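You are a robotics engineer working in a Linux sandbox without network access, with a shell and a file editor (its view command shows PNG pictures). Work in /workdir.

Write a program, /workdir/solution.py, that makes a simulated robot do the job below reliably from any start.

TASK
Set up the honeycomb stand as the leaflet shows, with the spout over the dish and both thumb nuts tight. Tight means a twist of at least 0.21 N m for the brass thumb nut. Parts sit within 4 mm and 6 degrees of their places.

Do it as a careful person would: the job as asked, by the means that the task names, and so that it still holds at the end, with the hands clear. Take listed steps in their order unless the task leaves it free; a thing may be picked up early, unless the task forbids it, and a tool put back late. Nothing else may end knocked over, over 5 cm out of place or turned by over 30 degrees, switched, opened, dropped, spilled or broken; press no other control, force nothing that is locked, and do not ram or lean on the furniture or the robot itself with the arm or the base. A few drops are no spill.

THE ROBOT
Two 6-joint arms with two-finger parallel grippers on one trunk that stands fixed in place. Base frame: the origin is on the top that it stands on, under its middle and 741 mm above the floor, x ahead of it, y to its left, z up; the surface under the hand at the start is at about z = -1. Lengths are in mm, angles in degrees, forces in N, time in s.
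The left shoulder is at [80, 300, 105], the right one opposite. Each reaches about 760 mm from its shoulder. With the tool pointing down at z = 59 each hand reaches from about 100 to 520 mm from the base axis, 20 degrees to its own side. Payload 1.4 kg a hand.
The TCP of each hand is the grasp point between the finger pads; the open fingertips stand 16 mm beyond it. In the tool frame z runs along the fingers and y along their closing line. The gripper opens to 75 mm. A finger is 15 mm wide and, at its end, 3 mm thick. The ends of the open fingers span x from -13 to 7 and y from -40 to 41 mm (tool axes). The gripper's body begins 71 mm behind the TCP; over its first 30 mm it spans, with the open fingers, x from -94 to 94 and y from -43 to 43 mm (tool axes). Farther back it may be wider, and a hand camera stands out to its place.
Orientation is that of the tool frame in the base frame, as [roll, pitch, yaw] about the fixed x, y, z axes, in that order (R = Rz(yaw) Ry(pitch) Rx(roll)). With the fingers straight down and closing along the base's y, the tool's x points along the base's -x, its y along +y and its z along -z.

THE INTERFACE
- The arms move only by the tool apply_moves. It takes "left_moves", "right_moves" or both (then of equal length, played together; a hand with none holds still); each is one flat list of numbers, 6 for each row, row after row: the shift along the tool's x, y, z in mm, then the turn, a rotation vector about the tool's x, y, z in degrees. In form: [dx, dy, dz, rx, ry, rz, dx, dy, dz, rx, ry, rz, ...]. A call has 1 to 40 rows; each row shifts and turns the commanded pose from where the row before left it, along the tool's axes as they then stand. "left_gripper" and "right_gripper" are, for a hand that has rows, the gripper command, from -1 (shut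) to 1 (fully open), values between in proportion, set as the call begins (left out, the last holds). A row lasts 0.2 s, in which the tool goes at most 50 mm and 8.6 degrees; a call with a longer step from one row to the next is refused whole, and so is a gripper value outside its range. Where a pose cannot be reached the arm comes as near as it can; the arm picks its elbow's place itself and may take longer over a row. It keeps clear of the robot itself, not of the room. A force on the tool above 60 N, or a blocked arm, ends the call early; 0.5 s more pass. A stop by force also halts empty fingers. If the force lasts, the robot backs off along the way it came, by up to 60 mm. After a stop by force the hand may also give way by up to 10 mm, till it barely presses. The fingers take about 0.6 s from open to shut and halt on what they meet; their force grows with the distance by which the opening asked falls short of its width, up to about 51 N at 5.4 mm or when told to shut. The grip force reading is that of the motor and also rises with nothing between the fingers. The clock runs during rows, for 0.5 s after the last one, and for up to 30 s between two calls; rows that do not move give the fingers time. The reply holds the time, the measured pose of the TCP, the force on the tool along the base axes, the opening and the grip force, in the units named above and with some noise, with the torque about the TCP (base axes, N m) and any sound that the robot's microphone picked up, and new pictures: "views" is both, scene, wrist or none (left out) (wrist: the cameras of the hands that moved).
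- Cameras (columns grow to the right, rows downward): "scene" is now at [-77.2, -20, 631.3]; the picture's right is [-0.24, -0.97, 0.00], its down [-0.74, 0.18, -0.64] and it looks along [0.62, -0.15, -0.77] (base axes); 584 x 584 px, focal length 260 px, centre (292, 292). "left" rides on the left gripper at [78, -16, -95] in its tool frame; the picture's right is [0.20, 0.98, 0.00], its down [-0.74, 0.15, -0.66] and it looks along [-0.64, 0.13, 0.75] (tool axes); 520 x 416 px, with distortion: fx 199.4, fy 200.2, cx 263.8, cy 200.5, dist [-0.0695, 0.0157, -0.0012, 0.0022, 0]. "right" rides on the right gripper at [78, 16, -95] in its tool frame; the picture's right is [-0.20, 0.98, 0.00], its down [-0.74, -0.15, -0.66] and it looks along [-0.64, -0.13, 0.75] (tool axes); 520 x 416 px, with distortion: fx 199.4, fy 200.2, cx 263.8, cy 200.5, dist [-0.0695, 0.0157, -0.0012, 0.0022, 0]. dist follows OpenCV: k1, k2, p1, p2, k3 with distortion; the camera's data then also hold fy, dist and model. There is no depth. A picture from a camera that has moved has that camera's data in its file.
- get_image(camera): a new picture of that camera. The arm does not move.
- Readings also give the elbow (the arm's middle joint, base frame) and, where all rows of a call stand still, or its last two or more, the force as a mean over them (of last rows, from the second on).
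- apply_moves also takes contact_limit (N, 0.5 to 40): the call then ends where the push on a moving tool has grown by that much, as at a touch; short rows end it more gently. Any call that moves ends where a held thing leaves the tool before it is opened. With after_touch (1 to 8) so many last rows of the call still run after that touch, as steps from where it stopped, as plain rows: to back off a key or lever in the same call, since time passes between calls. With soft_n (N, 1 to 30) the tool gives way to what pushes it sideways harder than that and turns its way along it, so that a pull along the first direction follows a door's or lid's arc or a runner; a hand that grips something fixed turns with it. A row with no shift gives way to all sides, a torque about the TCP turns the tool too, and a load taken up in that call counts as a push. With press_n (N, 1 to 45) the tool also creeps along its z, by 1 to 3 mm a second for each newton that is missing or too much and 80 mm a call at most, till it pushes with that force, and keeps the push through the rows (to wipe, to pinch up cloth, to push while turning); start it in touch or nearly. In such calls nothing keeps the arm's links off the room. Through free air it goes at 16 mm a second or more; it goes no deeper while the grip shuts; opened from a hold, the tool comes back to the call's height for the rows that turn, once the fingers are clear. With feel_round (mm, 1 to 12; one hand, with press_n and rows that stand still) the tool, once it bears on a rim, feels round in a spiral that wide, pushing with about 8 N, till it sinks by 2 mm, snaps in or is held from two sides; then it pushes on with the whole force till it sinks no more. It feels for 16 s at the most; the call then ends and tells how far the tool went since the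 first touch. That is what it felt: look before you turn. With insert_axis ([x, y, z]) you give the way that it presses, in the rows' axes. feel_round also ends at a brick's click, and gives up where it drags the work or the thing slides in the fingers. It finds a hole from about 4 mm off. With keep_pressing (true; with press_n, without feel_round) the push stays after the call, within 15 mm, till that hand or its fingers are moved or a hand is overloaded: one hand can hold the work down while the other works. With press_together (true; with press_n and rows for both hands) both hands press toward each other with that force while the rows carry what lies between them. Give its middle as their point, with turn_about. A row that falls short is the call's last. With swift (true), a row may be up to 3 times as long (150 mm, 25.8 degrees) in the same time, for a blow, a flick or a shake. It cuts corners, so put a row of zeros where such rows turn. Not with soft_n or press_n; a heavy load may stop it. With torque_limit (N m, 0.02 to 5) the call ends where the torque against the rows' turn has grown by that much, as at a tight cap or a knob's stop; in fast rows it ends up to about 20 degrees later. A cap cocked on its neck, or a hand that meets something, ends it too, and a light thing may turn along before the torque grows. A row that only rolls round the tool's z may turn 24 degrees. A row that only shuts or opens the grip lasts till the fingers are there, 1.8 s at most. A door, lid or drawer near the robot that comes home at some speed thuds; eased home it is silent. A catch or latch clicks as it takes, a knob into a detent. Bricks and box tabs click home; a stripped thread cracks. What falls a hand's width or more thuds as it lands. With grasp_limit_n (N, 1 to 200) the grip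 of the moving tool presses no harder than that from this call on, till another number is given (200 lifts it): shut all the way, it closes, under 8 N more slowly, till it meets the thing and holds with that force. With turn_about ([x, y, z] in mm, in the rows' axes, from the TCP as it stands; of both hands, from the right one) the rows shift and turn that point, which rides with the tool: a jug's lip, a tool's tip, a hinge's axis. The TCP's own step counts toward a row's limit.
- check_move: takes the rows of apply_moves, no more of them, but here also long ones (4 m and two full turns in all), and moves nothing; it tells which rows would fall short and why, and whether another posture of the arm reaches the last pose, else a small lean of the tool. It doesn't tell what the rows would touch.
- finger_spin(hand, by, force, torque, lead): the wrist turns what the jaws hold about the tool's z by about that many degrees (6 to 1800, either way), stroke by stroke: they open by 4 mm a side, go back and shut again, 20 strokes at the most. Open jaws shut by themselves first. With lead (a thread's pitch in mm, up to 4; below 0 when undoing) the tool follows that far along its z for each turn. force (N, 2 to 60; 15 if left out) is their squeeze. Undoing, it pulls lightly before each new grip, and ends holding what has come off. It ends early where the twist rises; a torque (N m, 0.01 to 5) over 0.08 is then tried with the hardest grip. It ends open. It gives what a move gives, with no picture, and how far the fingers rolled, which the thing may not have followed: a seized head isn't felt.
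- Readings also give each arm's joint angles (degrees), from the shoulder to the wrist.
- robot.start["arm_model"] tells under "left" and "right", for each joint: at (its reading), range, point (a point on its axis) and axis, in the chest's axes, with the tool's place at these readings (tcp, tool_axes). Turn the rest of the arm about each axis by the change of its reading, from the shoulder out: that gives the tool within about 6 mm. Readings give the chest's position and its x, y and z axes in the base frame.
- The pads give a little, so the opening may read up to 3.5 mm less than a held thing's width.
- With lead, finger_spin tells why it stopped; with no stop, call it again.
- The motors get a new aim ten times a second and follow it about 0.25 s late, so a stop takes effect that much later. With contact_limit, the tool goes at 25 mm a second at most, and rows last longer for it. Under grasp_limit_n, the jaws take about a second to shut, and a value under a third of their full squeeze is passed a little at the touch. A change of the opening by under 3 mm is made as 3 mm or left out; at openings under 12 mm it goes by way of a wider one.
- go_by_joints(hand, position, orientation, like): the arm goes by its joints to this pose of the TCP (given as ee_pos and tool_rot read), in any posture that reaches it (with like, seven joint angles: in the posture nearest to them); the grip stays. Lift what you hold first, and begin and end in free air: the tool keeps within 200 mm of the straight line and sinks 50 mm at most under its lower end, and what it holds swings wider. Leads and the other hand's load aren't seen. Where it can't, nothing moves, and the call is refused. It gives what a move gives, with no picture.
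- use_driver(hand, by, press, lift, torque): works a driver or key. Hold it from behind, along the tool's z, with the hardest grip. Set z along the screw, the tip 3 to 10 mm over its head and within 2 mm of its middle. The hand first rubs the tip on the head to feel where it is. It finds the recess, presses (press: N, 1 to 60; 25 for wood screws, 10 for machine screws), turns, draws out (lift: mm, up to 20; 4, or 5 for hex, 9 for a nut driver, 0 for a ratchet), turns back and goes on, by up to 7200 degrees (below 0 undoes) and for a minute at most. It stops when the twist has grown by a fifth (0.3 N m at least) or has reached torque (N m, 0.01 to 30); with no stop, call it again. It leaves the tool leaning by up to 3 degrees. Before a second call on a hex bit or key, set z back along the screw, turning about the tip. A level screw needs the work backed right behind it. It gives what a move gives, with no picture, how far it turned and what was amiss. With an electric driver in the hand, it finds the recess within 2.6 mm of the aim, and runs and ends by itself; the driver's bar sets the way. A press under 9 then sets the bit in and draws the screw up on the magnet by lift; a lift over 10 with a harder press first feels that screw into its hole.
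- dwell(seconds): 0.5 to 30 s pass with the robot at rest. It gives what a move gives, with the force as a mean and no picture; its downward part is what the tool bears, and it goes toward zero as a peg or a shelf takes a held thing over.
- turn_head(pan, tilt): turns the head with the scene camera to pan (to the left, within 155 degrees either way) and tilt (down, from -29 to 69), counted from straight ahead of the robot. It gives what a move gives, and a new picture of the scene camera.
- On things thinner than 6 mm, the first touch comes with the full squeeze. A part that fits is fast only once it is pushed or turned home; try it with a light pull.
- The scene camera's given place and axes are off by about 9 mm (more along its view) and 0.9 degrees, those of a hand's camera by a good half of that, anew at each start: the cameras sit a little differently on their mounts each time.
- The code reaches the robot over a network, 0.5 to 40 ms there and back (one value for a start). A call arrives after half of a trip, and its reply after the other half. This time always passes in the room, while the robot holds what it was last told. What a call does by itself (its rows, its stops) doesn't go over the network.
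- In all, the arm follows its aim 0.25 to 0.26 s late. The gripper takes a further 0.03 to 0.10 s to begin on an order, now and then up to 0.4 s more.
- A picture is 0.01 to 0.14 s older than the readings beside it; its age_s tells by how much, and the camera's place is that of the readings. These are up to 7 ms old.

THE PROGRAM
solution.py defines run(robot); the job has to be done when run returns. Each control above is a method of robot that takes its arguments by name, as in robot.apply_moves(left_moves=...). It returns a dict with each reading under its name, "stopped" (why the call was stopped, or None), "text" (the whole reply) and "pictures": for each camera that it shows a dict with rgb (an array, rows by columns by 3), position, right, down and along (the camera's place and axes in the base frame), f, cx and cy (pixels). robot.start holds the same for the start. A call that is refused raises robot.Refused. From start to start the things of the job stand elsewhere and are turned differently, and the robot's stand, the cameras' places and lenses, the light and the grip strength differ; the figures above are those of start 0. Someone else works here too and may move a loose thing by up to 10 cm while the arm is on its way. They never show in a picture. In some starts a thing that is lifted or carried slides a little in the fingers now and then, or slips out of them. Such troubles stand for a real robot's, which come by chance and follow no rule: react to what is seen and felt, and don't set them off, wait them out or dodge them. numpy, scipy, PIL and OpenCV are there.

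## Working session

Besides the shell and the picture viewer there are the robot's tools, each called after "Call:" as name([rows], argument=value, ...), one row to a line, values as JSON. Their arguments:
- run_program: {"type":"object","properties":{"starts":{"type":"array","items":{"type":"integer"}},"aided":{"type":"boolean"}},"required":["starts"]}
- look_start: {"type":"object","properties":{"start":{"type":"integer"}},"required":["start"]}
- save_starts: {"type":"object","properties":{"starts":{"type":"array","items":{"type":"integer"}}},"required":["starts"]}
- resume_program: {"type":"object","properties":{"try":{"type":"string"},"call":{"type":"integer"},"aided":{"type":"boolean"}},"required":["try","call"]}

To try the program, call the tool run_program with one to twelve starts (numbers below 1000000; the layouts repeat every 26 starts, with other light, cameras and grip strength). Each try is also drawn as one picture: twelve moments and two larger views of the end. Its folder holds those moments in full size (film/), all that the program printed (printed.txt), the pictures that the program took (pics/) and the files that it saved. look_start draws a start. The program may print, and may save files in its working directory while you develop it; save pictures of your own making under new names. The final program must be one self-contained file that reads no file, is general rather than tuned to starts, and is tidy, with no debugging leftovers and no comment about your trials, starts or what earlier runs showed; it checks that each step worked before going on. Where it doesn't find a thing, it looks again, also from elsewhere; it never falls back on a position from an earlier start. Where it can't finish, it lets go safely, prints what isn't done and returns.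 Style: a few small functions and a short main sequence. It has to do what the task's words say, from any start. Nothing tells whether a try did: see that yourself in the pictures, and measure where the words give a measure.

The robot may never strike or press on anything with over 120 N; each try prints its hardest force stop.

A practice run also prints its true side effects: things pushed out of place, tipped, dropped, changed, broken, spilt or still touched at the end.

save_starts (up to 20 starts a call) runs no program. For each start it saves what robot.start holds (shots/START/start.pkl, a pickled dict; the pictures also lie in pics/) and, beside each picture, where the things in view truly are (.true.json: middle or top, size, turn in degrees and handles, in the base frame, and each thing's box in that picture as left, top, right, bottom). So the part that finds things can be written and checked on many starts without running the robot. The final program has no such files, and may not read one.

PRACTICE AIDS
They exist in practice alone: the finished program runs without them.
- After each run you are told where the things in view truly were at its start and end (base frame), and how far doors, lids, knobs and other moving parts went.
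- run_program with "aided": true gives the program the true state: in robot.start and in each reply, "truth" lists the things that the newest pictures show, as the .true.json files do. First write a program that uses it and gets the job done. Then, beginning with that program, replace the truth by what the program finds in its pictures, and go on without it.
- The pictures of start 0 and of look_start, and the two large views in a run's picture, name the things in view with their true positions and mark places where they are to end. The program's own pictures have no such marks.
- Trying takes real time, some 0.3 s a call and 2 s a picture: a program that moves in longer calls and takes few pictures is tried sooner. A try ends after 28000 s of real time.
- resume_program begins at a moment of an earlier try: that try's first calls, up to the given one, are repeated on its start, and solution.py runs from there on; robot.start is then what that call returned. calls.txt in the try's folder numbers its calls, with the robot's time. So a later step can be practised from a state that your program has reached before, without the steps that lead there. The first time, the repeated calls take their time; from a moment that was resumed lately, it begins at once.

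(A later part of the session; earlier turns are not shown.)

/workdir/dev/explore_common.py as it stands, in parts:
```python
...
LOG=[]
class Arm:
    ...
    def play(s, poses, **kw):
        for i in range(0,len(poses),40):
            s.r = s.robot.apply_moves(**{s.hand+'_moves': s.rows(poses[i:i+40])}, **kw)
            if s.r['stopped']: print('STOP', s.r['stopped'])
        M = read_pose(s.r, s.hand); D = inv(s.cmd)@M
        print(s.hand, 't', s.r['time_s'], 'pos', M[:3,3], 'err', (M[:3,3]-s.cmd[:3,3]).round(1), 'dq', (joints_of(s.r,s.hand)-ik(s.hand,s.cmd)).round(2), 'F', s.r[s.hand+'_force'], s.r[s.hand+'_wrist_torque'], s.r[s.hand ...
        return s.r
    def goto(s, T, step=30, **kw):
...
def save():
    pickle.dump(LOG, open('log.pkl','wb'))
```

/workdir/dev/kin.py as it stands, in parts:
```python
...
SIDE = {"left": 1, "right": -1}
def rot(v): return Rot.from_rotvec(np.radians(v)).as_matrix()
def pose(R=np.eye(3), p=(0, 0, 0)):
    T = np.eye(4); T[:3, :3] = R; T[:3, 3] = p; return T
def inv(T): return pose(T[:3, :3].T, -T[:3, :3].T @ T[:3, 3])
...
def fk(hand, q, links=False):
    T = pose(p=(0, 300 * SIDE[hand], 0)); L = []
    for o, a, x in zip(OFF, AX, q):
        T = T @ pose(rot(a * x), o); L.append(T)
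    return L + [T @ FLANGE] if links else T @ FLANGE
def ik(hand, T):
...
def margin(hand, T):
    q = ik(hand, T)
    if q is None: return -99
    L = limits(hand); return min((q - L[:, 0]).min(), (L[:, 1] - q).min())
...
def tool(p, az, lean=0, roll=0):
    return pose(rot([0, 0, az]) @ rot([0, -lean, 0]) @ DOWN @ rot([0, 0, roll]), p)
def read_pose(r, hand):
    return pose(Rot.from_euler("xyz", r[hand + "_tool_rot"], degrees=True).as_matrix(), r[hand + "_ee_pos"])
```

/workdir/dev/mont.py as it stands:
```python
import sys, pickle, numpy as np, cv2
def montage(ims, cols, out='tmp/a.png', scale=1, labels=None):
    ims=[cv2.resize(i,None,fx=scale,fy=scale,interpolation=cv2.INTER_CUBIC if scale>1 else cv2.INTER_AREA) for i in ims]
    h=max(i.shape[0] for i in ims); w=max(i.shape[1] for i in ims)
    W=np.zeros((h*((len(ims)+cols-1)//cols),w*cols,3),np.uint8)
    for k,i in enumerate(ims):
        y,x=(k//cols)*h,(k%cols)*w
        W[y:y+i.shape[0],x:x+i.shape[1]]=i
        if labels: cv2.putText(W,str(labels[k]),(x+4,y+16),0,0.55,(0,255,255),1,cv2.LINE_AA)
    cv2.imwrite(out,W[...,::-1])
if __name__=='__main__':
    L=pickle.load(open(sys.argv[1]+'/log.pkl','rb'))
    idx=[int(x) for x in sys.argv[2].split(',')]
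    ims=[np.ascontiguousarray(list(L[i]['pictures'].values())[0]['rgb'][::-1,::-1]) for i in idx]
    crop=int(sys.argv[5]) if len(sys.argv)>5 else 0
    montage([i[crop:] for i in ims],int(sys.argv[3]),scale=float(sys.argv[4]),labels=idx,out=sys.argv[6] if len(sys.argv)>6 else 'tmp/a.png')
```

View /workdir/tmp/a.png

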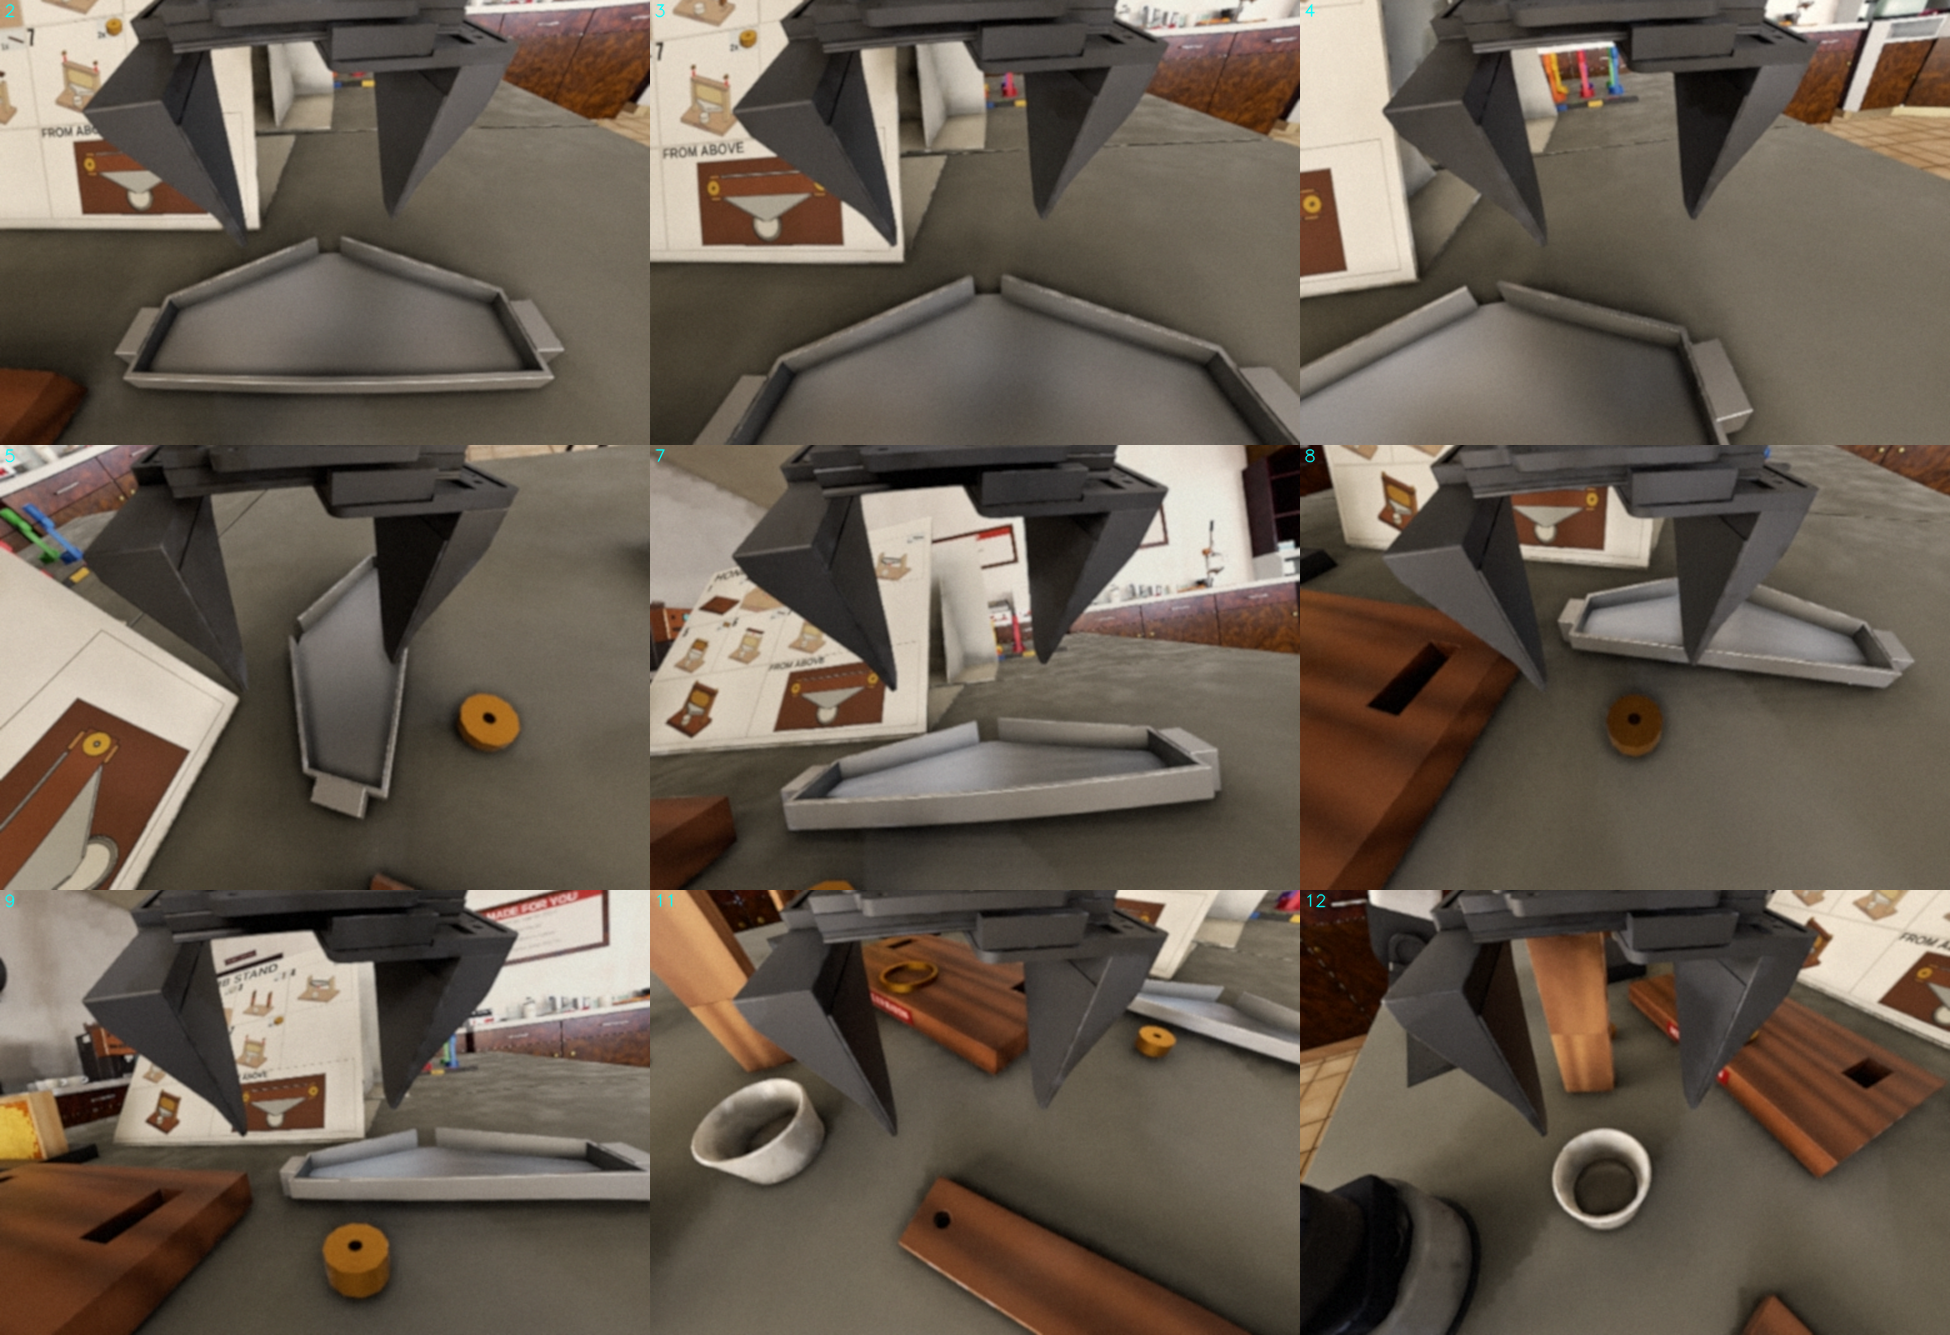

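View /workdir/tmp/b.png

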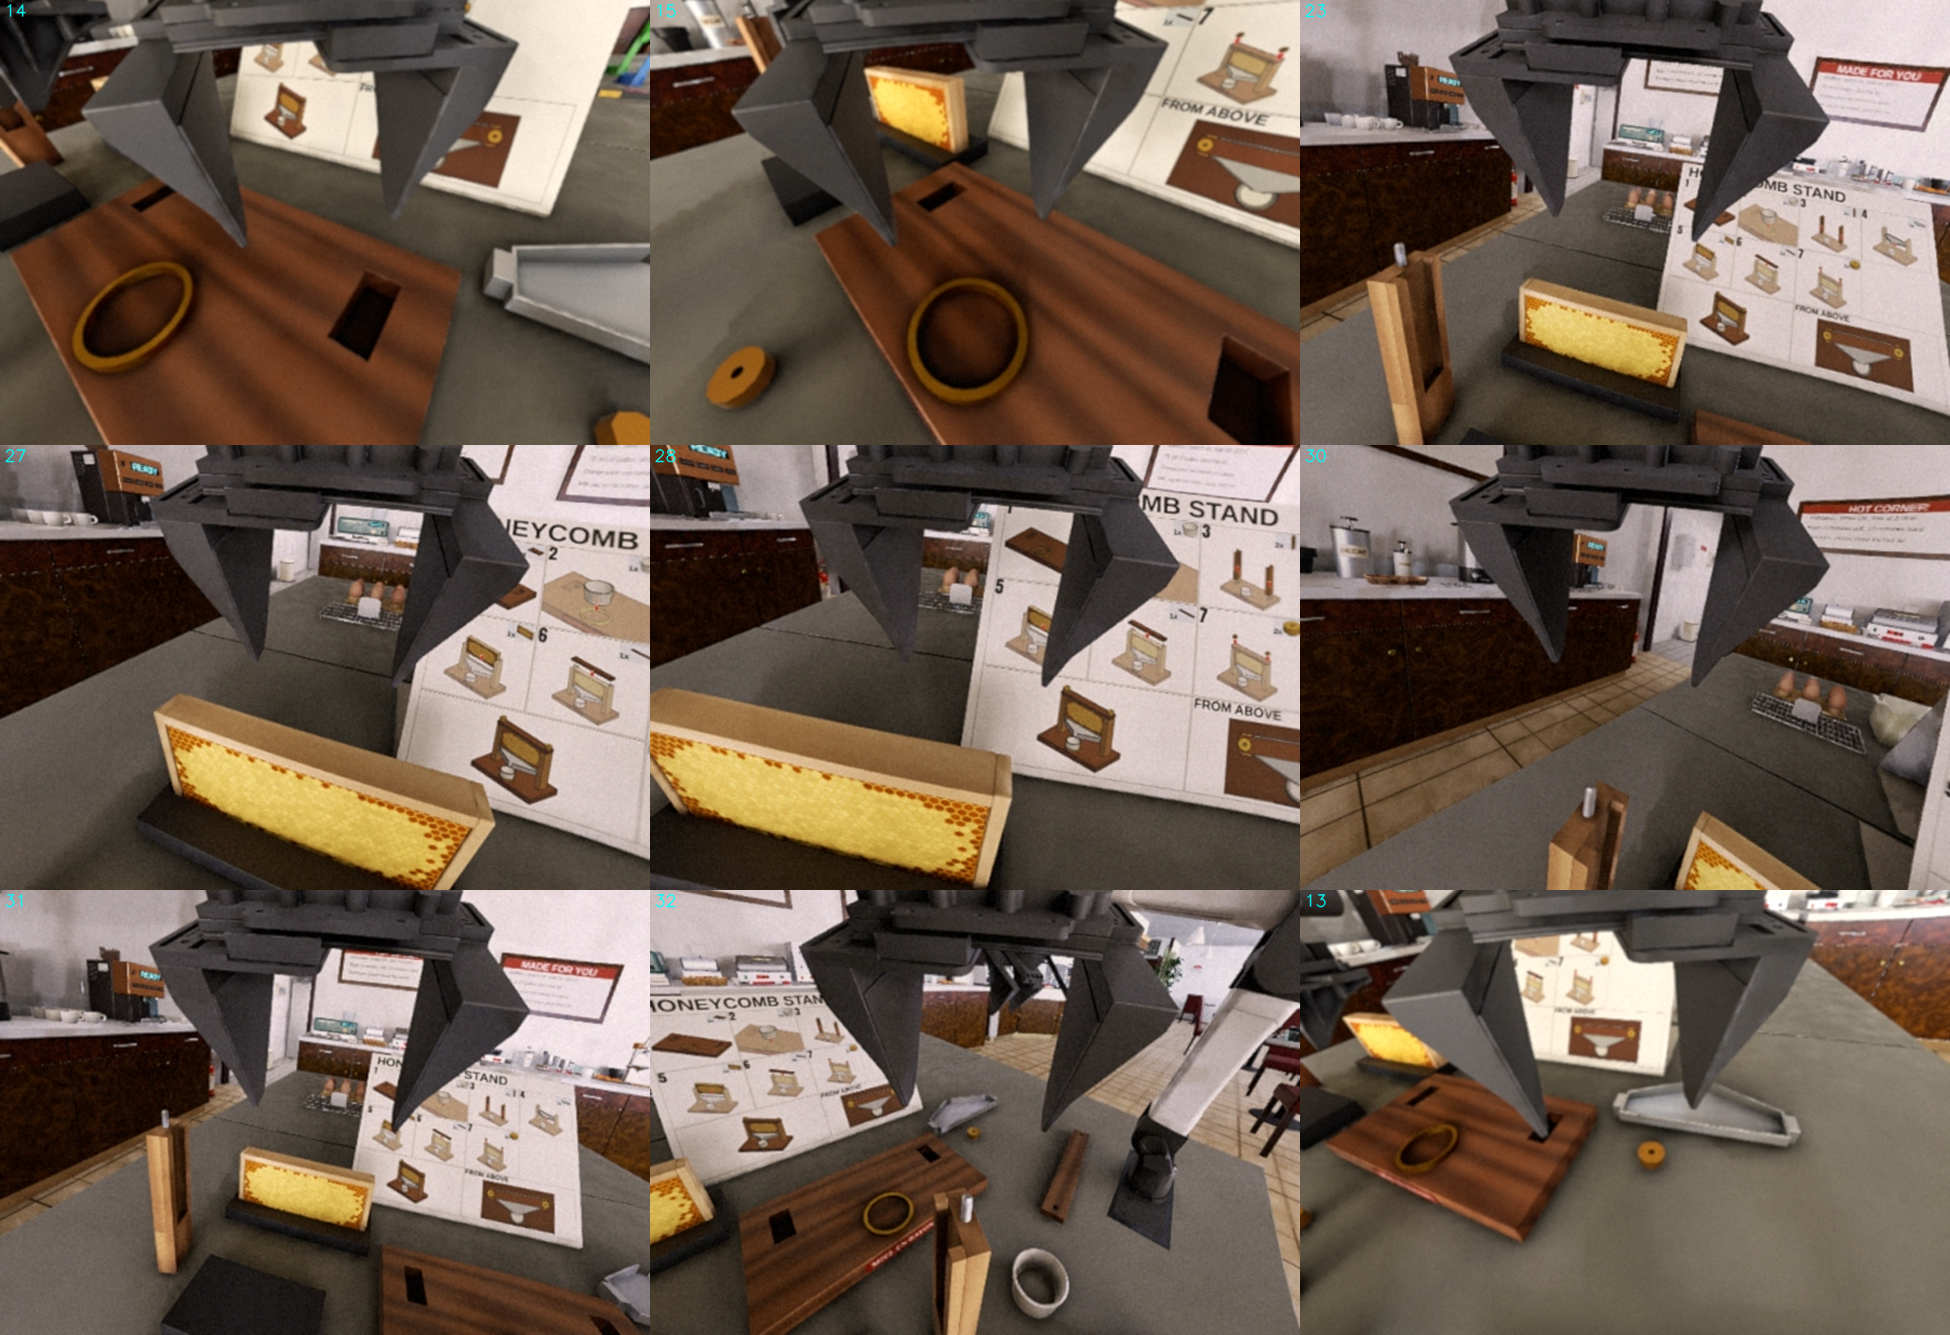

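```bash
cd /workdir; cat > dev/sfm.py <<'E'
import sys; sys.path.insert(0,'/workdir/dev')
from kin import *
import pickle, cv2, scipy.sparse as sp, scipy.sparse.linalg as spl
from scipy.optimize._numdiff import approx_derivative, group_columns
from mont import montage
np.set_printoptions(precision=2,suppress=True,linewidth=200)
def cam_pose(p):
    U,_,V=np.linalg.svd(np.c_[p['right'],p['down'],p['along']]); return pose(U@V,p['position'])
def intr(p): return np.r_[p['f'],p.get('fy',p['f']),p['cx'],p['cy'],np.array(p.get('dist',np.zeros(5)))[:4]]
def proj(K,P):
    K=np.asarray(K).T
    x,y=P[...,0]/P[...,2],P[...,1]/P[...,2]; r=x*x+y*y; g=1+K[4]*r+K[5]*r*r
    return np.stack([K[0]*(x*g+2*K[6]*x*y+K[7]*(r+2*x*x))+K[2],K[1]*(y*g+K[6]*(r+2*y*y)+2*K[7]*x*y)+K[3]],-1)
def unproj(K,uv):
    M=np.array([[K[0],0,K[2]],[0,K[1],K[3]],[0,0,1]])
    x=cv2.undistortPointsIter(np.float64(uv).reshape(-1,1,2),M,K[4:8],None,None,(3,50,1e-6)).reshape(-1,2)
    d=np.c_[x,np.ones(len(x))]; return d/np.linalg.norm(d,axis=1)[:,None]
def load(run):
    L=pickle.load(open(run+'/log.pkl','rb')); V=[]
    mount={h:inv(read_pose(L[0],h))@cam_pose(L[0]['pictures'][h]) for h in SIDE}
    for i,r in enumerate(L):
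        for c,p in r['pictures'].items():
            v=dict(i=i,cam=c,rgb=p['rgb'],K=intr(p),T=cam_pose(p),r=r)
            if c!='scene': v['tcp']=v['T']@inv(mount[c]); v['q']=ik(c,v['tcp'])
            V.append(v)
    return L,V,mount
def lm(fun,x,S,iters=15,verbose=False):
    g=group_columns(S); lam=1e-4
    for it in range(iters):
        r,w=fun(x,True); J=approx_derivative(lambda x:fun(x,False),x,method='2-point',abs_step=1e-5,sparsity=(S,g),f0=r)
        J=sp.diags(w)@J; H=(J.T@J).tocsc(); b=J.T@(w*r); c0=((w*r)**2).sum()
        for k in range(8):
            dx=-spl.spsolve(H+lam*sp.diags(H.diagonal()+1e-9),b,permc_spec='MMD_AT_PLUS_A')
            c1=((w*fun(x+dx,False))**2).sum()
            if c1<c0: x=x+dx; lam/=8; break
            lam*=8
        if verbose: print(it,c0,c1)
        if c0-c1<1e-4*c0: break
    return x
def tracks(V,maxang=7):
    sift=cv2.SIFT_create(1500,contrastThreshold=0.025,enable_precise_upscale=True)
    masks={}
    for h in SIDE:
        G=np.array([cv2.cvtColor(v['rgb'],cv2.COLOR_RGB2GRAY) for v in V if v['cam']==h])
        m=np.ones((416,520),np.uint8)
        for poly in ([(322,160),(335,160),(440,270),(400,375),(350,416),(205,416),(115,325),(130,270),(205,180),(220,185),(232,295),(340,300)],):
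            P=np.array(poly); 
            if h=='left': P[:,0]=528-P[:,0]
            cv2.fillPoly(m,[P],0)
        masks[h]=cv2.erode(m,np.ones((15,15),np.uint8))
    for v in V:
        k,d=sift.detectAndCompute(cv2.cvtColor(v['rgb'],cv2.COLOR_RGB2GRAY),masks.get(v['cam']))
        v['uv']=np.array([p.pt for p in k]); v['d']=np.sqrt(d/d.sum(1,keepdims=True)); v['ray']=unproj(v['K'],v['uv'])
    par={}
    def find(a):
        while par.setdefault(a,a)!=a: a=par[a]
        return a
    bf=cv2.BFMatcher()
    for i,a in enumerate(V):
        for j in range(i):
            b=V[j]
            m=[x for x,y in bf.knnMatch(a['d'],b['d'],k=2) if x.distance<0.75*y.distance]
            if len(m)<15: continue
            ia,ib=np.array([x.queryIdx for x in m]),np.array([x.trainIdx for x in m])
            pa,pb=a['ray'][ia],b['ray'][ib]
            E,inl=cv2.findEssentialMat(pa[:,:2]/pa[:,2:],pb[:,:2]/pb[:,2:],np.eye(3),cv2.RANSAC,0.999,0.005)
            if inl is None or inl.sum()<15: continue
            for x,y in zip(ia[inl.ravel()>0],ib[inl.ravel()>0]): par[find((i,x))]=find((j,y))
    T={}
    for a in list(par): T.setdefault(find(a),[]).append(a)
    return [t for t in T.values() if len(t)>=3 and len({i for i,_ in t})==len(t)]
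def delta(x): return pose(rot(x[3:6]),x[:3])
def deltas(X):
    T=np.tile(np.eye(4),(len(X),1,1)); T[:,:3,:3]=Rot.from_rotvec(np.radians(X[:,3:])).as_matrix(); T[:,:3,3]=X[:,:3]; return T
class Points:
    "inverse-depth points anchored at a fixed place"
    def __init__(s,V,tr):
        s.ci=np.array([i for t in tr for i,_ in t]); s.pi=np.array([k for k,t in enumerate(tr) for _ in t])
        s.uv=np.array([V[i]['uv'][j] for t in tr for i,j in t])
        s.A=np.array([V[t[0][0]]['T'] for t in tr]); x=[]
        for t in tr:
            i,j=t[0]; d=V[i]['ray'][j]/V[i]['ray'][j][2]; best=[]
            for rho in (0.2,0.5,1,2,3,4,6,8):
                X=V[i]['T']@np.r_[d*1000/rho,1]; e=0
                for a,b in t:
                    c=(inv(V[a]['T'])@X)[:3]; e+=np.linalg.norm(c/np.linalg.norm(c)-V[a]['ray'][b])
                best.append((e,rho))
            x.append([d[0],d[1],min(best)[1]])
        s.x=np.array(x)
    def res(s,T,K,x):
        x=x.reshape(-1,3); D=np.einsum('nij,nj->ni',s.A[:,:3,:3],np.c_[x[:,:2],np.ones(len(x))])
        W=D[s.pi]+(s.A[s.pi,:3,3]-T[s.ci,:3,3])*x[s.pi,2:]/1000
        return proj(K[s.ci],np.einsum('nji,nj->ni',T[s.ci,:3,:3],W))-s.uv
    def keep(s,ok):
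        s.ci,s.pi,s.uv=s.ci[ok],s.pi[ok],s.uv[ok]
def block(rows_idx,width,n,rep=1):
    idx=np.repeat(rows_idx,rep); m=len(idx)
    return sp.csr_matrix((np.ones(m*width),(np.repeat(np.arange(m),width),(idx[:,None]*width+np.arange(width)).ravel())),shape=(m,n*width))
if __name__=='__main__':
    run=sys.argv[1]; L,V,mount=load(run); print(mount)
    tr=tracks(V); P=Points(V,tr); n=len(V); print(len(tr),len(P.ci))
    T0=np.array([v['T'] for v in V]); K=np.array([v['K'] for v in V]); sg=np.tile([8,8,8,3,3,3.],n)
    x=np.r_[np.zeros(6*n),P.x.ravel()]
    for c in (10,3,1,0.5):
        def fun(x,ww):
            e=P.res(T0@deltas(x[:6*n].reshape(-1,6)),K,x[6*n:]); r=np.r_[e.ravel(),x[:6*n]/sg]
            return (r,np.r_[np.repeat(1/np.sqrt(c*c+(e**2).sum(1)),2),np.ones(6*n)]) if ww else r
        S=sp.bmat([[block(P.ci,6,n,2),block(P.pi,3,len(tr),2)],[sp.eye(6*n),None]]).tocsr()
        x=lm(fun,x,S,12)
        e=np.linalg.norm(P.res(T0@deltas(x[:6*n].reshape(-1,6)),K,x[6*n:]),axis=1); print(c,np.median(e),(e>2).mean())
    T=T0@deltas(x[:6*n].reshape(-1,6)); P.x=x[6*n:].reshape(-1,3); P.keep(e<2)
    for i,v in enumerate(V):
        v['Ts']=T[i]; del v['d']
        print(v['i'],v['cam'],(P.ci==i).sum(),T[i,:3,3]-T0[i,:3,3],x[6*i+3:6*i+6],v.get('q'))
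    pickle.dump((V,P.__dict__,mount),open(run+'/sfm.pkl','wb'))
E
time python3 dev/sfm.py runs/004_start9
```

```text
{'left': array([[  0.2 ,  -0.74,  -0.64,  76.94],
       [  0.98,   0.15,   0.13, -15.2 ],
       [  0.  ,  -0.66,   0.75, -94.87],
       [  0.  ,   0.  ,   0.  ,   1.  ]]), 'right': array([[ -0.2 ,  -0.74,  -0.64,  76.35],
       [  0.98,  -0.15,  -0.13,  16.57],
       [  0.  ,  -0.66,   0.75, -94.58],
       [  0.  ,   0.  ,   0.  ,   1.  ]])}
961 4424
10 0.4632478797316789 0.07798372513562386
3 0.33282212412976814 0.055831826401446655
1 0.27971041128635243 0.05809222423146474
0.5 0.23650900791383805 0.06148282097649186
0 scene 67 [11.18  6.21 -7.72] [-0.81  0.67  0.41] None
0 right 89 [-0.7  -4.91 -4.77] [-1.62  2.53  0.87] [  0.38  26.68 -17.71  83.13   0.32   0.48]
0 left 51 [2.43 0.87 3.58] [ 1.    0.01 -0.03] [ -0.41  26.06 -16.69  82.03  -0.31  -0.41]
1 right 170 [ 0.08 -5.1  -1.58] [-1.44  2.25  0.86] [ 7.6  23.38 -6.45 63.63  0.1   0.09]
2 right 140 [-0.32 -4.13 -2.48] [-1.36  2.45  0.62] [  6.68  34.78 -19.11  64.39   0.12  -0.2 ]
3 right 132 [-0.58 -4.69 -2.21] [-1.37  2.43  0.62] [  6.47  37.54 -21.64  58.91   0.08  -0.11]
4 right 31 [-4.11 -7.17 -0.18] [-1.38  2.36  0.52] [ -3.76  35.09 -15.7   55.89  -0.05   0.12]
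5 right 4 [-0.27 -0.01  2.85] [-0.5  -0.    0.79] [ 7.51 25.57 -1.32 55.82  0.94 73.67]
6 right 0 [0. 0. 0.] [0. 0. 0.] [  6.58  23.27   2.11  54.89  -1.03 -73.02]
7 right 61 [-2.23 -5.54  6.74] [-1.54  2.22  0.32] [ 7.42 -1.51 38.14  8.51 -0.07 -0.1 ]
8 right 47 [-0.71 -2.69 -4.35] [-1.53  2.41  1.05] [17.74 30.31 -4.82 64.57  0.01 -0.15]
9 right 72 [-0.5  -1.83  5.72] [-1.59  2.27  0.54] [17.91 -4.06 37.73 16.55  0.06  0.1 ]
10 right 15 [-2.29 -1.03 -0.76] [-1.66  2.49  1.03] [18.48 -6.21 36.33 60.21 -0.13  0.21]
11 right 0 [-0.07  0.2  -0.11] [ 0.19 -0.32 -0.2 ] [46.5   3.47 28.3  58.58  0.03 -0.  ]
12 right 27 [-1.4   3.88 -1.54] [-1.74  3.64  1.21] [67.94 14.16  6.26 69.49  0.08  0.27]
13 right 55 [0.18 2.48 0.87] [-1.56  2.58  0.92] [22.94 -1.92  9.79 71.86 -0.15  0.23]
14 right 21 [-0.64  2.71 -4.63] [-1.67  2.22  1.13] [ 36.3   34.35 -21.27  67.16  -0.04   0.18]
15 right 60 [-0.35  4.94 -3.26] [-1.25  2.62  1.24] [ 49.29  47.94 -46.37  78.34  -0.08   0.06]
16 right 176 [ 1.53 -0.72  0.23] [-1.37  2.46  0.64] [ 23.87  35.14 -44.35  65.28  -0.26   0.32]
17 right 267 [-0.33 -1.75  5.59] [-1.38  2.33  0.29] [ 23.8   23.04 -27.52  35.07  -0.28   0.35]
18 right 149 [-1.54 -3.24  6.07] [-1.35  2.43  0.17] [ 23.34  26.05 -31.61  25.52  -0.17   0.17]
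19 right 144 [-0.19 -4.15  6.  ] [-1.33  2.27  0.06] [ 31.79  32.68 -37.26  19.64   0.09   0.24]
20 right 169 [ 0.43 -0.84  2.97] [-1.3   2.41  0.48] [ 25.82  28.11 -18.96  35.76  -0.22   0.04]
21 right 142 [ 0.91 -1.97  4.17] [-1.34  2.25  0.4 ] [ 35.49  34.7  -34.07  29.71  -0.14   0.14]
22 right 160 [-0.07 -3.87  6.52] [-1.66  2.38  0.27] [ 0.07 -7.63 -0.66 58.   -0.22  0.22]
23 left 286 [-0.65  3.06  0.99] [ 1.26  0.23 -0.41] [ -3.43  -2.61 -15.61  73.57  -0.12  -0.11]
24 left 92 [-3.52  1.86 -7.33] [ 1.62  0.32 -0.47] [-15.26  18.82 -21.1   22.11  -0.16  -0.24]
25 left 137 [-3.98  2.62 -6.09] [ 1.54  0.38 -0.36] [-17.06  17.88 -11.07  23.17  -0.4   -0.19]
26 left 119 [-4.15  4.55 -3.08] [ 1.51  0.32 -0.52] [-19.4   17.88  -4.62  26.22   0.    -0.  ]
27 left 141 [-1.   -0.49 -0.13] [ 1.46  0.03 -0.22] [ -0.26  31.12 -35.2   68.56   0.07  -0.06]
28 left 164 [-1.55  1.35  0.25] [ 1.37  0.23 -0.24] [ -9.56  38.15 -41.71  68.3   -0.16  -0.32]
29 left 291 [-0.83  1.66  0.69] [ 1.27  0.04 -0.28] [ -3.46   1.34 -19.4   72.9   -0.14  -0.17]
30 left 19 [ 1.35 -2.31 -1.58] [ 1.44  0.21 -0.44] [ 23.37  16.08 -37.24  76.09  -0.07   0.11]
31 left 232 [-0.38  3.9   1.9 ] [ 1.08  0.29 -0.42] [ -4.91 -17.95  -6.03  78.95  -0.01  -0.17]
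32 left 102 [2.8  6.15 3.28] [ 1.06  0.43 -0.02] [-61.4   -4.47 -15.1   84.41  -0.05   0.  ]
33 left 252 [-0.31  3.62  2.1 ] [ 1.23  0.11 -0.38] [ -4.85 -17.71  -6.51  79.34  -0.07  -0.06]
34 scene 68 [11.21  6.28 -7.81] [-0.8   0.67  0.43] None
real	0m21.710s
user	0m24.174s
sys	0m0.325s
```

```bash
cd /workdir; cat dev/kin.py dev/explore_common.py > solution.py; cat >> solution.py <<'E'
HP=np.array([(0,45,20),(0,-45,20),(105,50,-70),(105,-50,-70),(105,50,-140),(105,-50,-140),(-100,50,-70),(-100,-50,-70),(-44,0,-220)],float)
def ok(h,q):
    P=fk(h,q); W=HP@P[:3,:3].T+P[:3,3]
    if h=='right': return W[:,2].min()>60 and W[:,1].max()<-60 and W[:,0].max()<530 and np.hypot(W[:,0]-60,W[:,1]+300).min()>130
    return W[:,2].min()>235 and W[:,1].min()>-60 and W[:,0].max()<640 and np.hypot(W[:,0]-60,W[:,1]-300).min()>130
def run(robot):
    LOG.append(robot.start)
    L, R = Arm(robot,'left'), Arm(robot,'right')
    def at(a,p,lean,roll=0,az=None,**kw):
        if az is None: az=np.degrees(np.arctan2(p[1]-300*SIDE[a.hand],p[0]-60))
        T=tool(p,az,lean,roll)
        while margin(a.hand,T)<2 and lean<100:
            lean+=1; T=tool(p,az,lean,roll)
        a.goto(T,**kw); a.play([a.cmd]*2)
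    def snap(a,tag=''):
        a.snap(tag)['read']={k:v for k,v in robot.dwell(seconds=0.5).items() if k not in('text','truth')}
    at(L,(400,296,300),35)
    at(L,(400,296,360),60)
    rng=np.random.default_rng(1)
    for a in (R,L):
        for n in range(22):
            q0=ik(a.hand,a.cmd)
            while True:
                q=rng.uniform([-50,-30,-50,0,-55,-100],[50,50,40,85,55,100])
                if all(ok(a.hand,q0+(q-q0)*t) for t in np.linspace(0.1,1,10)): break
            a.goto(fk(a.hand,q)); a.play([a.cmd]*2); snap(a,'cal')
            if n%8==0:
                a.goto(fk(a.hand,q+np.sign(q-q0)*2.5)); a.goto(fk(a.hand,q)); a.play([a.cmd]*2); snap(a,'back')
        at(a,(400,300*SIDE[a.hand],360),60)
    at(L,(380,170,330),45,az=-75)
    for roll in (0,45,90,-45,-90):
        at(R,(440,-50,350),85,roll,az=5); snap(L,'hand')
    at(R,(440,-50,350),85,-90,az=5,right_gripper=-1); R.play([R.cmd]*4); snap(L,'hand');snap(R,'shut')
    at(R,(440,-50,350),85,0,az=5); snap(L,'hand')
    at(R,(440,-50,350),85,90,az=5); snap(L,'hand')
    at(R,(440,-50,350),85,90,az=5,right_gripper=-0.3); R.play([R.cmd]*4); snap(L,'hand');snap(R,'shut')
    at(R,(440,-20,330),85,0,az=85,right_gripper=1); snap(L,'hand');snap(R,'hand')
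    at(R,(520,-150,300),60,0,az=15); snap(L,'hand')
    at(R,(400,-250,150),15,0); snap(L,'hand')
    for pan,tilt in ((0,55),(35,55),(-35,55),(0,69),(0,35),(60,45),(-60,45)):
        LOG.append(robot.turn_head(pan=pan,tilt=tilt))
    save()
E
```

```text
(no output)
```

Call:
run_program(starts=[9,7,14], aided=true)

```text
start 9: the program ran to its end; ended at 386 s after 279 calls; force stops 0; side effects: none; picture: runs/005_start9/film.png
truly, at the start (base frame, mm): honeycomb stand base middle [368.0, 36.0, 17.0], turned -97.0 degrees; grooved post middle [182.0, 78.0, 104.0], turned 56.0 degrees; grooved post middle [408.0, 451.0, 104.0], turned -83.0 degrees; honey dish middle [142.0, -21.0, 17.0], turned 176.0 degrees; honey gutter middle [462.0, -250.0, 11.0], turned 86.0 degrees; honeycomb frame middle [513.0, 302.0, 56.0], turned -96.0 degrees; top bar middle [185.0, -251.0, 6.0], turned 98.0 degrees; brass thumb nut middle [377.0, -198.0, 8.0], turned 130.0 degrees; brass thumb nut middle [232.0, 134.0, 8.0], turned -122.0 degrees; post holder middle [353.0, 330.0, 14.0], turned 83.0 degrees; comb holder middle [513.0, 302.0, 11.0], turned -96.0 degrees; honeycomb stand leaflet middle [659.0, 1.0, 132.0], turned -97.0 degrees
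truly, at the end (base frame, mm): honeycomb stand base middle [368.0, 36.0, 17.0], turned -97.0 degrees; grooved post middle [182.0, 78.0, 104.0], turned 56.0 degrees; honey dish middle [142.0, -21.0, 17.0], turned 176.0 degrees; honey gutter middle [462.0, -250.0, 11.0], turned 86.0 degrees; honeycomb frame middle [513.0, 302.0, 56.0], turned -96.0 degrees; top bar middle [185.0, -251.0, 6.0], turned 98.0 degrees; brass thumb nut middle [377.0, -198.0, 8.0], turned 130.0 degrees; brass thumb nut middle [232.0, 134.0, 8.0], turned -122.0 degrees; honeycomb stand leaflet middle [659.0, 1.0, 132.0], turned -97.0 degrees; comb holder middle [513.0, 302.0, 11.0], turned -96.0 degrees
8  0.19] F [0.8, 0.9, 0.6] [0.02, 0.0, 0.07] 75.0
right t 335.3 pos [439.2 -52.8 353.7] err [-0.8 -2.8  3.7] dq [-0.22 -0.61 -0.19  0.66  0.28  0.19] F [-0.1, 0.4, -0.1] [0.01, 0.0, 0.01] 75.0
right t 337.7 pos [439.2 -52.4 352.6] err [-0.8 -2.4  2.6] dq [-0.12 -0.51  0.21 -0.04  0.18 -0.11] F [0.9, 0.0, 1.1] [0.02, -0.02, 0.02] 0.0
right t 338.6 pos [439.2 -52.4 352.6] err [-0.8 -2.4  2.6] dq [-0.12 -0.51  0.21 -0.04  0.18 -0.11] F [0.2, 0.6, 0.5] [0.04, 0.03, 0.04] 0.0
right t 339.9 pos [439.2 -52.4 352.6] err [-0.8 -2.4  2.6] dq [-0.12 -0.51  0.21 -0.04  0.18 -0.11] F [0.8, -0.6, 1.1] [0.02, -0.02, 0.01] 0.0
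right t 345.3 pos [439.4 -49.3 345.9] err [-0.6  0.7 -4.1] dq [ 0.05 -0.13  0.7  -0.1   0.25 -0.11] F [0.7, -0.1, -0.2] [0.03, -0.01, -0.03] 0.0
right t 346.3 pos [439.4 -49.3 345.8] err [-0.6  0.7 -4.2] dq [ 0.05 -0.13  0.7  -0.1   0.15 -0.11] F [0.1, 0.4, -1.0] [-0.03, -0.02, 0.01] 0.0
right t 350.6 pos [439.5 -49.9 349.3] err [-0.5  0.1 -0.7] dq [ 0.08 -0.05 -0.03  0.28 -0.04 -0.45] F [-0.2, 1.6, 0.8] [0.01, 0.01, 0.0] 0.0
right t 351.6 pos [439.5 -49.9 349.3] err [-0.5  0.1 -0.7] dq [ 0.08 -0.05 -0.03  0.28 -0.04 -0.45] F [0.1, -0.6, 0.2] [-0.01, 0.03, -0.01] 0.0
right t 353.7 pos [439.5 -49.9 349.3] err [-0.5  0.1 -0.7] dq [ 0.08 -0.05 -0.03  0.38  0.06 -0.25] F [0.1, 0.2, 0.2] [-0.01, 0.01, 0.0] 26.0
right t 354.7 pos [439.5 -49.9 349.3] err [-0.5  0.1 -0.7] dq [ 0.08 -0.05 -0.03  0.38  0.06 -0.25] F [-0.4, -0.4, -0.5] [-0.02, -0.01, 0.02] 26.0
right t 356.0 pos [439.5 -49.9 349.3] err [-0.5  0.1 -0.7] dq [ 0.08 -0.05 -0.03  0.38  0.06 -0.25] F [0.6, 0.5, 0.5] [-0.01, 0.01, -0.01] 26.0
right t 362.8 pos [436.8 -20.7 329.7] err [-3.2 -0.7 -0.3] dq [ 0.01 -0.64  0.69  0.02  0.    0.11] F [-2.1, 0.1, -0.6] [-0.02, -0.01, -0.03] 75.0
right t 363.8 pos [436.8 -20.6 329.7] err [-3.2 -0.6 -0.3] dq [ 0.01 -0.64  0.69  0.02  0.    0.11] F [0.1, 1.2, -0.3] [0.03, 0.02, -0.01] 75.0
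right t 368.8 pos [ 519.3 -150.4  299. ] err [-0.7 -0.4 -1. ] dq [ 0.01 -0.29  0.65 -0.32  0.04 -0.15] F [-0.1, -0.3, 0.5] [-0.03, -0.03, 0.04] 75.0
right t 369.7 pos [ 519.4 -150.5  298.8] err [-0.6 -0.5 -1.2] dq [-0.09 -0.29  0.65 -0.32  0.14 -0.15] F [-0.7, -0.1, -0.7] [-0.02, -0.01, 0.04] 75.0
right t 373.1 pos [ 400.2 -250.   151.7] err [0.2 0.  1.7] dq [ 0.13 -0.5   0.25 -0.35 -0.3   0.1 ] F [0.1, 1.0, 0.0] [0.0, 0.02, -0.04] 75.0
right t 374.0 pos [ 400.2 -250.   151.7] err [0.2 0.  1.7] dq [ 0.13 -0.5   0.25 -0.35 -0.3   0.1 ] F [0.7, 1.0, 0.1] [0.02, 0.02, 0.01] 75.0

start 7: the program ran to its end; ended at 382 s after 279 calls; force stops 0; side effects: none; picture: runs/005_start7/film.png
truly, at the start (base frame, mm): honeycomb stand base middle [320.0, 96.0, 8.0], turned -96.0 degrees; grooved post middle [381.0, 329.0, 96.0], turned 29.0 degrees; grooved post middle [176.0, 181.0, 96.0], turned 136.0 degrees; honey dish middle [232.0, -162.0, 8.0], turned 71.0 degrees; honey gutter middle [491.0, -327.0, 2.0], turned -85.0 degrees; honeycomb frame middle [471.0, 409.0, 47.0], turned -97.0 degrees; top bar middle [328.0, -202.0, -3.0], turned 72.0 degrees; brass thumb nut middle [483.0, 83.0, -1.0], turned 39.0 degrees; brass thumb nut middle [446.0, -174.0, -1.0], turned -166.0 degrees; post holder middle [317.0, 373.0, 5.0], turned 85.0 degrees; comb holder middle [471.0, 409.0, 2.0], turned -97.0 degrees; honeycomb stand leaflet middle [632.0, 60.0, 124.0], turned -94.0 degrees
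truly, at the end (base frame, mm): honeycomb stand base middle [320.0, 96.0, 8.0], turned -96.0 degrees; grooved post middle [176.0, 181.0, 96.0], turned 136.0 degrees; honey dish middle [232.0, -162.0, 8.0], turned 71.0 degrees; honey gutter middle [491.0, -327.0, 2.0], turned -85.0 degrees; top bar middle [328.0, -202.0, -3.0], turned 72.0 degrees; brass thumb nut middle [483.0, 83.0, -1.0], turned 39.0 degrees; brass thumb nut middle [446.0, -174.0, -1.0], turned -166.0 degrees; honeycomb stand leaflet middle [632.0, 60.0, 124.0], turned -94.0 degrees
] F [0.3, 0.8, 0.4] [-0.01, 0.01, 0.03] 74.9
right t 331.5 pos [439.9 -52.6 351.5] err [-0.1 -2.6  1.5] dq [-0.22 -0.51  0.41 -0.14  0.28  0.19] F [-0.4, -0.3, 0.6] [0.0, 0.04, -0.01] 74.9
right t 333.9 pos [439.8 -52.4 350.1] err [-0.2 -2.4  0.1] dq [-0.22 -0.41  0.11  0.56  0.18  0.19] F [-0.3, -0.7, 0.4] [0.03, -0.03, 0.01] 0.0
right t 334.8 pos [439.8 -52.4 350.1] err [-0.2 -2.4  0.1] dq [-0.22 -0.41  0.11  0.56  0.18  0.19] F [-0.3, 0.0, 0.8] [-0.02, 0.0, 0.02] 0.0
right t 336.1 pos [439.8 -52.4 350.1] err [-0.2 -2.4  0.1] dq [-0.22 -0.41  0.11  0.56  0.18  0.19] F [0.6, -0.2, -0.4] [-0.01, 0.0, -0.01] 0.0
right t 341.4 pos [440.9 -51.2 348.2] err [ 0.9 -1.2 -1.8] dq [-0.25 -0.03  0.3  -0.    0.45 -0.31] F [0.5, -0.1, 1.1] [-0.01, -0.03, 0.02] 0.0
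right t 342.3 pos [440.9 -51.2 348.2] err [ 0.9 -1.2 -1.8] dq [-0.25 -0.03  0.3  -0.    0.45 -0.31] F [0.7, 0.2, 0.7] [-0.01, -0.01, -0.01] 0.0
right t 346.6 pos [440.6 -51.4 349. ] err [ 0.6 -1.4 -1. ] dq [-0.32 -0.15 -0.03  0.48  0.26 -0.05] F [-0.7, 0.1, -0.8] [-0.01, -0.03, 0.0] 0.0
right t 347.6 pos [440.6 -51.3 348.8] err [ 0.6 -1.3 -1.2] dq [-0.22 -0.15 -0.03  0.48  0.26 -0.15] F [0.2, -0.3, 0.3] [-0.02, -0.01, 0.01] 0.0
right t 349.7 pos [440.1 -51.  350. ] err [ 0.1 -1.   0. ] dq [-0.22 -0.15 -0.03  0.18  0.26 -0.15] F [-0.1, 0.9, 0.0] [0.0, 0.05, -0.02] 26.0
right t 350.6 pos [440.1 -50.9 350. ] err [ 0.1 -0.9  0. ] dq [-0.22 -0.15  0.07  0.18  0.26 -0.15] F [0.5, 1.0, 0.0] [-0.04, 0.02, 0.01] 26.0
right t 351.9 pos [440.1 -50.9 350. ] err [ 0.1 -0.9  0. ] dq [-0.22 -0.15  0.07  0.18  0.26 -0.15] F [0.2, 0.3, 0.4] [0.0, 0.0, 0.01] 26.0
right t 358.6 pos [438.3 -21.3 330.6] err [-1.7 -1.3  0.6] dq [-0.09 -0.34  0.09  0.72  0.   -0.29] F [-0.4, -1.2, 0.6] [0.01, 0.01, 0.02] 74.6
right t 359.6 pos [438.3 -21.3 330.7] err [-1.7 -1.3  0.7] dq [-0.09 -0.34  0.09  0.72  0.   -0.29] F [-0.4, 0.9, -0.9] [0.02, -0.02, 0.0] 74.6
right t 364.5 pos [ 519.8 -152.1  299.4] err [-0.2 -2.1 -0.6] dq [-0.39 -0.09  0.15  0.18  0.44 -0.25] F [-0.7, -0.8, -0.4] [0.0, -0.06, 0.02] 74.6
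right t 365.4 pos [ 519.8 -152.1  299.4] err [-0.2 -2.1 -0.6] dq [-0.39 -0.09  0.15  0.18  0.44 -0.25] F [-0.6, -0.5, -0.4] [-0.02, -0.02, -0.03] 74.6
right t 368.7 pos [ 400.5 -249.7  151.7] err [0.5 0.3 1.7] dq [ 0.13 -0.2  -0.05 -0.05 -0.3   0.1 ] F [-1.9, -0.5, -1.4] [0.05, -0.01, 0.03] 74.6
right t 369.6 pos [ 400.5 -249.8  151.8] err [0.5 0.2 1.8] dq [ 0.13 -0.3  -0.05 -0.15 -0.2   0.1 ] F [-1.3, 0.5, -0.3] [-0.01, -0.02, 0.01] 74.6

start 14: the program ran to its end; ended at 389 s after 279 calls; force stops 0; side effects: none; picture: runs/005_start14/film.png
truly, at the start (base frame, mm): honeycomb stand base middle [339.0, 140.0, 15.0], turned -173.0 degrees; grooved post middle [172.0, 372.0, 103.0], turned 176.0 degrees; grooved post middle [555.0, 390.0, 103.0], turned 83.0 degrees; honey dish middle [94.0, -83.0, 15.0], turned 60.0 degrees; honey gutter middle [560.0, -221.0, 9.0], turned -10.0 degrees; honeycomb frame middle [396.0, 393.0, 54.0], turned -99.0 degrees; top bar middle [277.0, -276.0, 4.0], turned -90.0 degrees; brass thumb nut middle [367.0, -14.0, 6.0], turned 63.0 degrees; brass thumb nut middle [385.0, -116.0, 6.0], turned 10.0 degrees; comb holder middle [396.0, 393.0, 9.0], turned -99.0 degrees; post holder middle [274.0, 364.0, 12.0], turned -86.0 degrees; honeycomb stand leaflet middle [615.0, 126.0, 131.0], turned -89.0 degrees
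truly, at the end (base frame, mm): honeycomb stand base middle [339.0, 140.0, 15.0], turned -173.0 degrees; honey dish middle [94.0, -83.0, 15.0], turned 60.0 degrees; honey gutter middle [560.0, -221.0, 9.0], turned -10.0 degrees; top bar middle [277.0, -276.0, 4.0], turned -90.0 degrees; brass thumb nut middle [367.0, -14.0, 6.0], turned 63.0 degrees; brass thumb nut middle [385.0, -116.0, 6.0], turned 10.0 degrees; honeycomb stand leaflet middle [615.0, 126.0, 131.0], turned -89.0 degrees
18  0.49] F [-0.2, -0.6, 0.1] [0.02, 0.01, -0.01] 74.9
right t 337.8 pos [438.7 -53.  351.2] err [-1.3 -3.   1.2] dq [-0.12 -0.61  0.21  0.66  0.18  0.49] F [-0.5, -0.1, 0.2] [0.03, 0.03, -0.01] 74.9
right t 340.2 pos [439.  -53.1 351.5] err [-1.  -3.1  1.5] dq [-0.22 -0.61  0.41 -0.04  0.18 -0.01] F [0.0, 0.0, 0.9] [0.02, 0.0, 0.02] 0.0
right t 341.2 pos [439.  -53.1 351.5] err [-1.  -3.1  1.5] dq [-0.22 -0.61  0.41 -0.04  0.18 -0.01] F [0.6, -1.0, 0.4] [0.0, 0.01, 0.01] 0.0
right t 342.5 pos [439.  -53.1 351.5] err [-1.  -3.1  1.5] dq [-0.22 -0.61  0.41 -0.04  0.18 -0.01] F [-0.4, -0.3, 0.2] [0.0, 0.01, 0.02] 0.0
right t 348.0 pos [439.8 -50.5 347.6] err [-0.2 -0.5 -2.4] dq [-0.05 -0.03  0.4  -0.    0.05 -0.31] F [0.9, 0.1, 0.3] [-0.02, 0.01, -0.01] 0.0
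right t 348.9 pos [439.8 -50.5 347.6] err [-0.2 -0.5 -2.4] dq [-0.05 -0.03  0.4  -0.    0.05 -0.31] F [0.1, 0.9, 0.3] [0.0, -0.02, -0.01] 0.0
right t 353.3 pos [440.3 -50.9 348.3] err [ 0.3 -0.9 -1.7] dq [-0.22 -0.15  0.17  0.18  0.36 -0.25] F [0.5, 0.0, 0.8] [-0.01, 0.04, 0.01] 0.0
right t 354.2 pos [440.5 -51.  348.5] err [ 0.5 -1.  -1.5] dq [-0.32 -0.05  0.17  0.18  0.46 -0.25] F [0.7, 0.7, 0.2] [0.01, 0.0, -0.02] 0.0
right t 356.5 pos [440.5 -51.1 348.3] err [ 0.5 -1.1 -1.7] dq [-0.32 -0.05  0.17  0.28  0.46 -0.05] F [0.8, 0.2, 0.4] [-0.05, 0.02, -0.02] 25.9
right t 357.4 pos [440.5 -51.1 348.3] err [ 0.5 -1.1 -1.7] dq [-0.32 -0.05  0.17  0.28  0.46 -0.05] F [-0.1, -0.1, 0.1] [0.02, -0.01, 0.0] 25.9
right t 358.7 pos [440.5 -51.1 348.3] err [ 0.5 -1.1 -1.7] dq [-0.32 -0.05  0.17  0.28  0.46 -0.05] F [0.8, 1.0, -0.6] [-0.01, 0.02, -0.02] 25.9
right t 365.6 pos [439.3 -20.  331.9] err [-0.7  0.   1.9] dq [ 0.01 -0.14 -0.11  0.12  0.    0.31] F [-0.1, 0.2, -0.3] [0.01, 0.01, -0.03] 74.6
right t 366.6 pos [439.4 -20.  331.9] err [-0.6  0.   1.9] dq [ 0.01 -0.14 -0.11  0.12  0.    0.31] F [0.0, -0.4, -0.2] [-0.01, -0.01, 0.01] 74.6
right t 371.6 pos [ 519.6 -151.9  298.7] err [-0.4 -1.9 -1.3] dq [-0.29 -0.19  0.25  0.08  0.54 -0.55] F [0.3, 1.1, 0.2] [0.03, -0.03, 0.0] 74.6
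right t 372.6 pos [ 519.7 -151.9  298.6] err [-0.3 -1.9 -1.4] dq [-0.29 -0.09  0.25  0.08  0.54 -0.55] F [-0.3, -0.1, 0.1] [0.01, -0.04, 0.02] 74.6
right t 376.0 pos [ 401.3 -251.4  151.1] err [ 1.3 -1.4  1.1] dq [-0.17 -0.3   0.05 -0.35 -0.3  -0.1 ] F [0.8, 0.1, 0.8] [-0.03, -0.02, 0.0] 74.6
right t 376.9 pos [ 401.3 -251.4  151.1] err [ 1.3 -1.4  1.1] dq [-0.17 -0.3   0.05 -0.35 -0.3  -0.1 ] F [0.2, -0.2, 0.5] [0.0, -0.04, 0.01] 74.6
```

```bash
cd /workdir; ls runs
```

```text
002_start0
004_start9
005_start14
005_start7
005_start9
```

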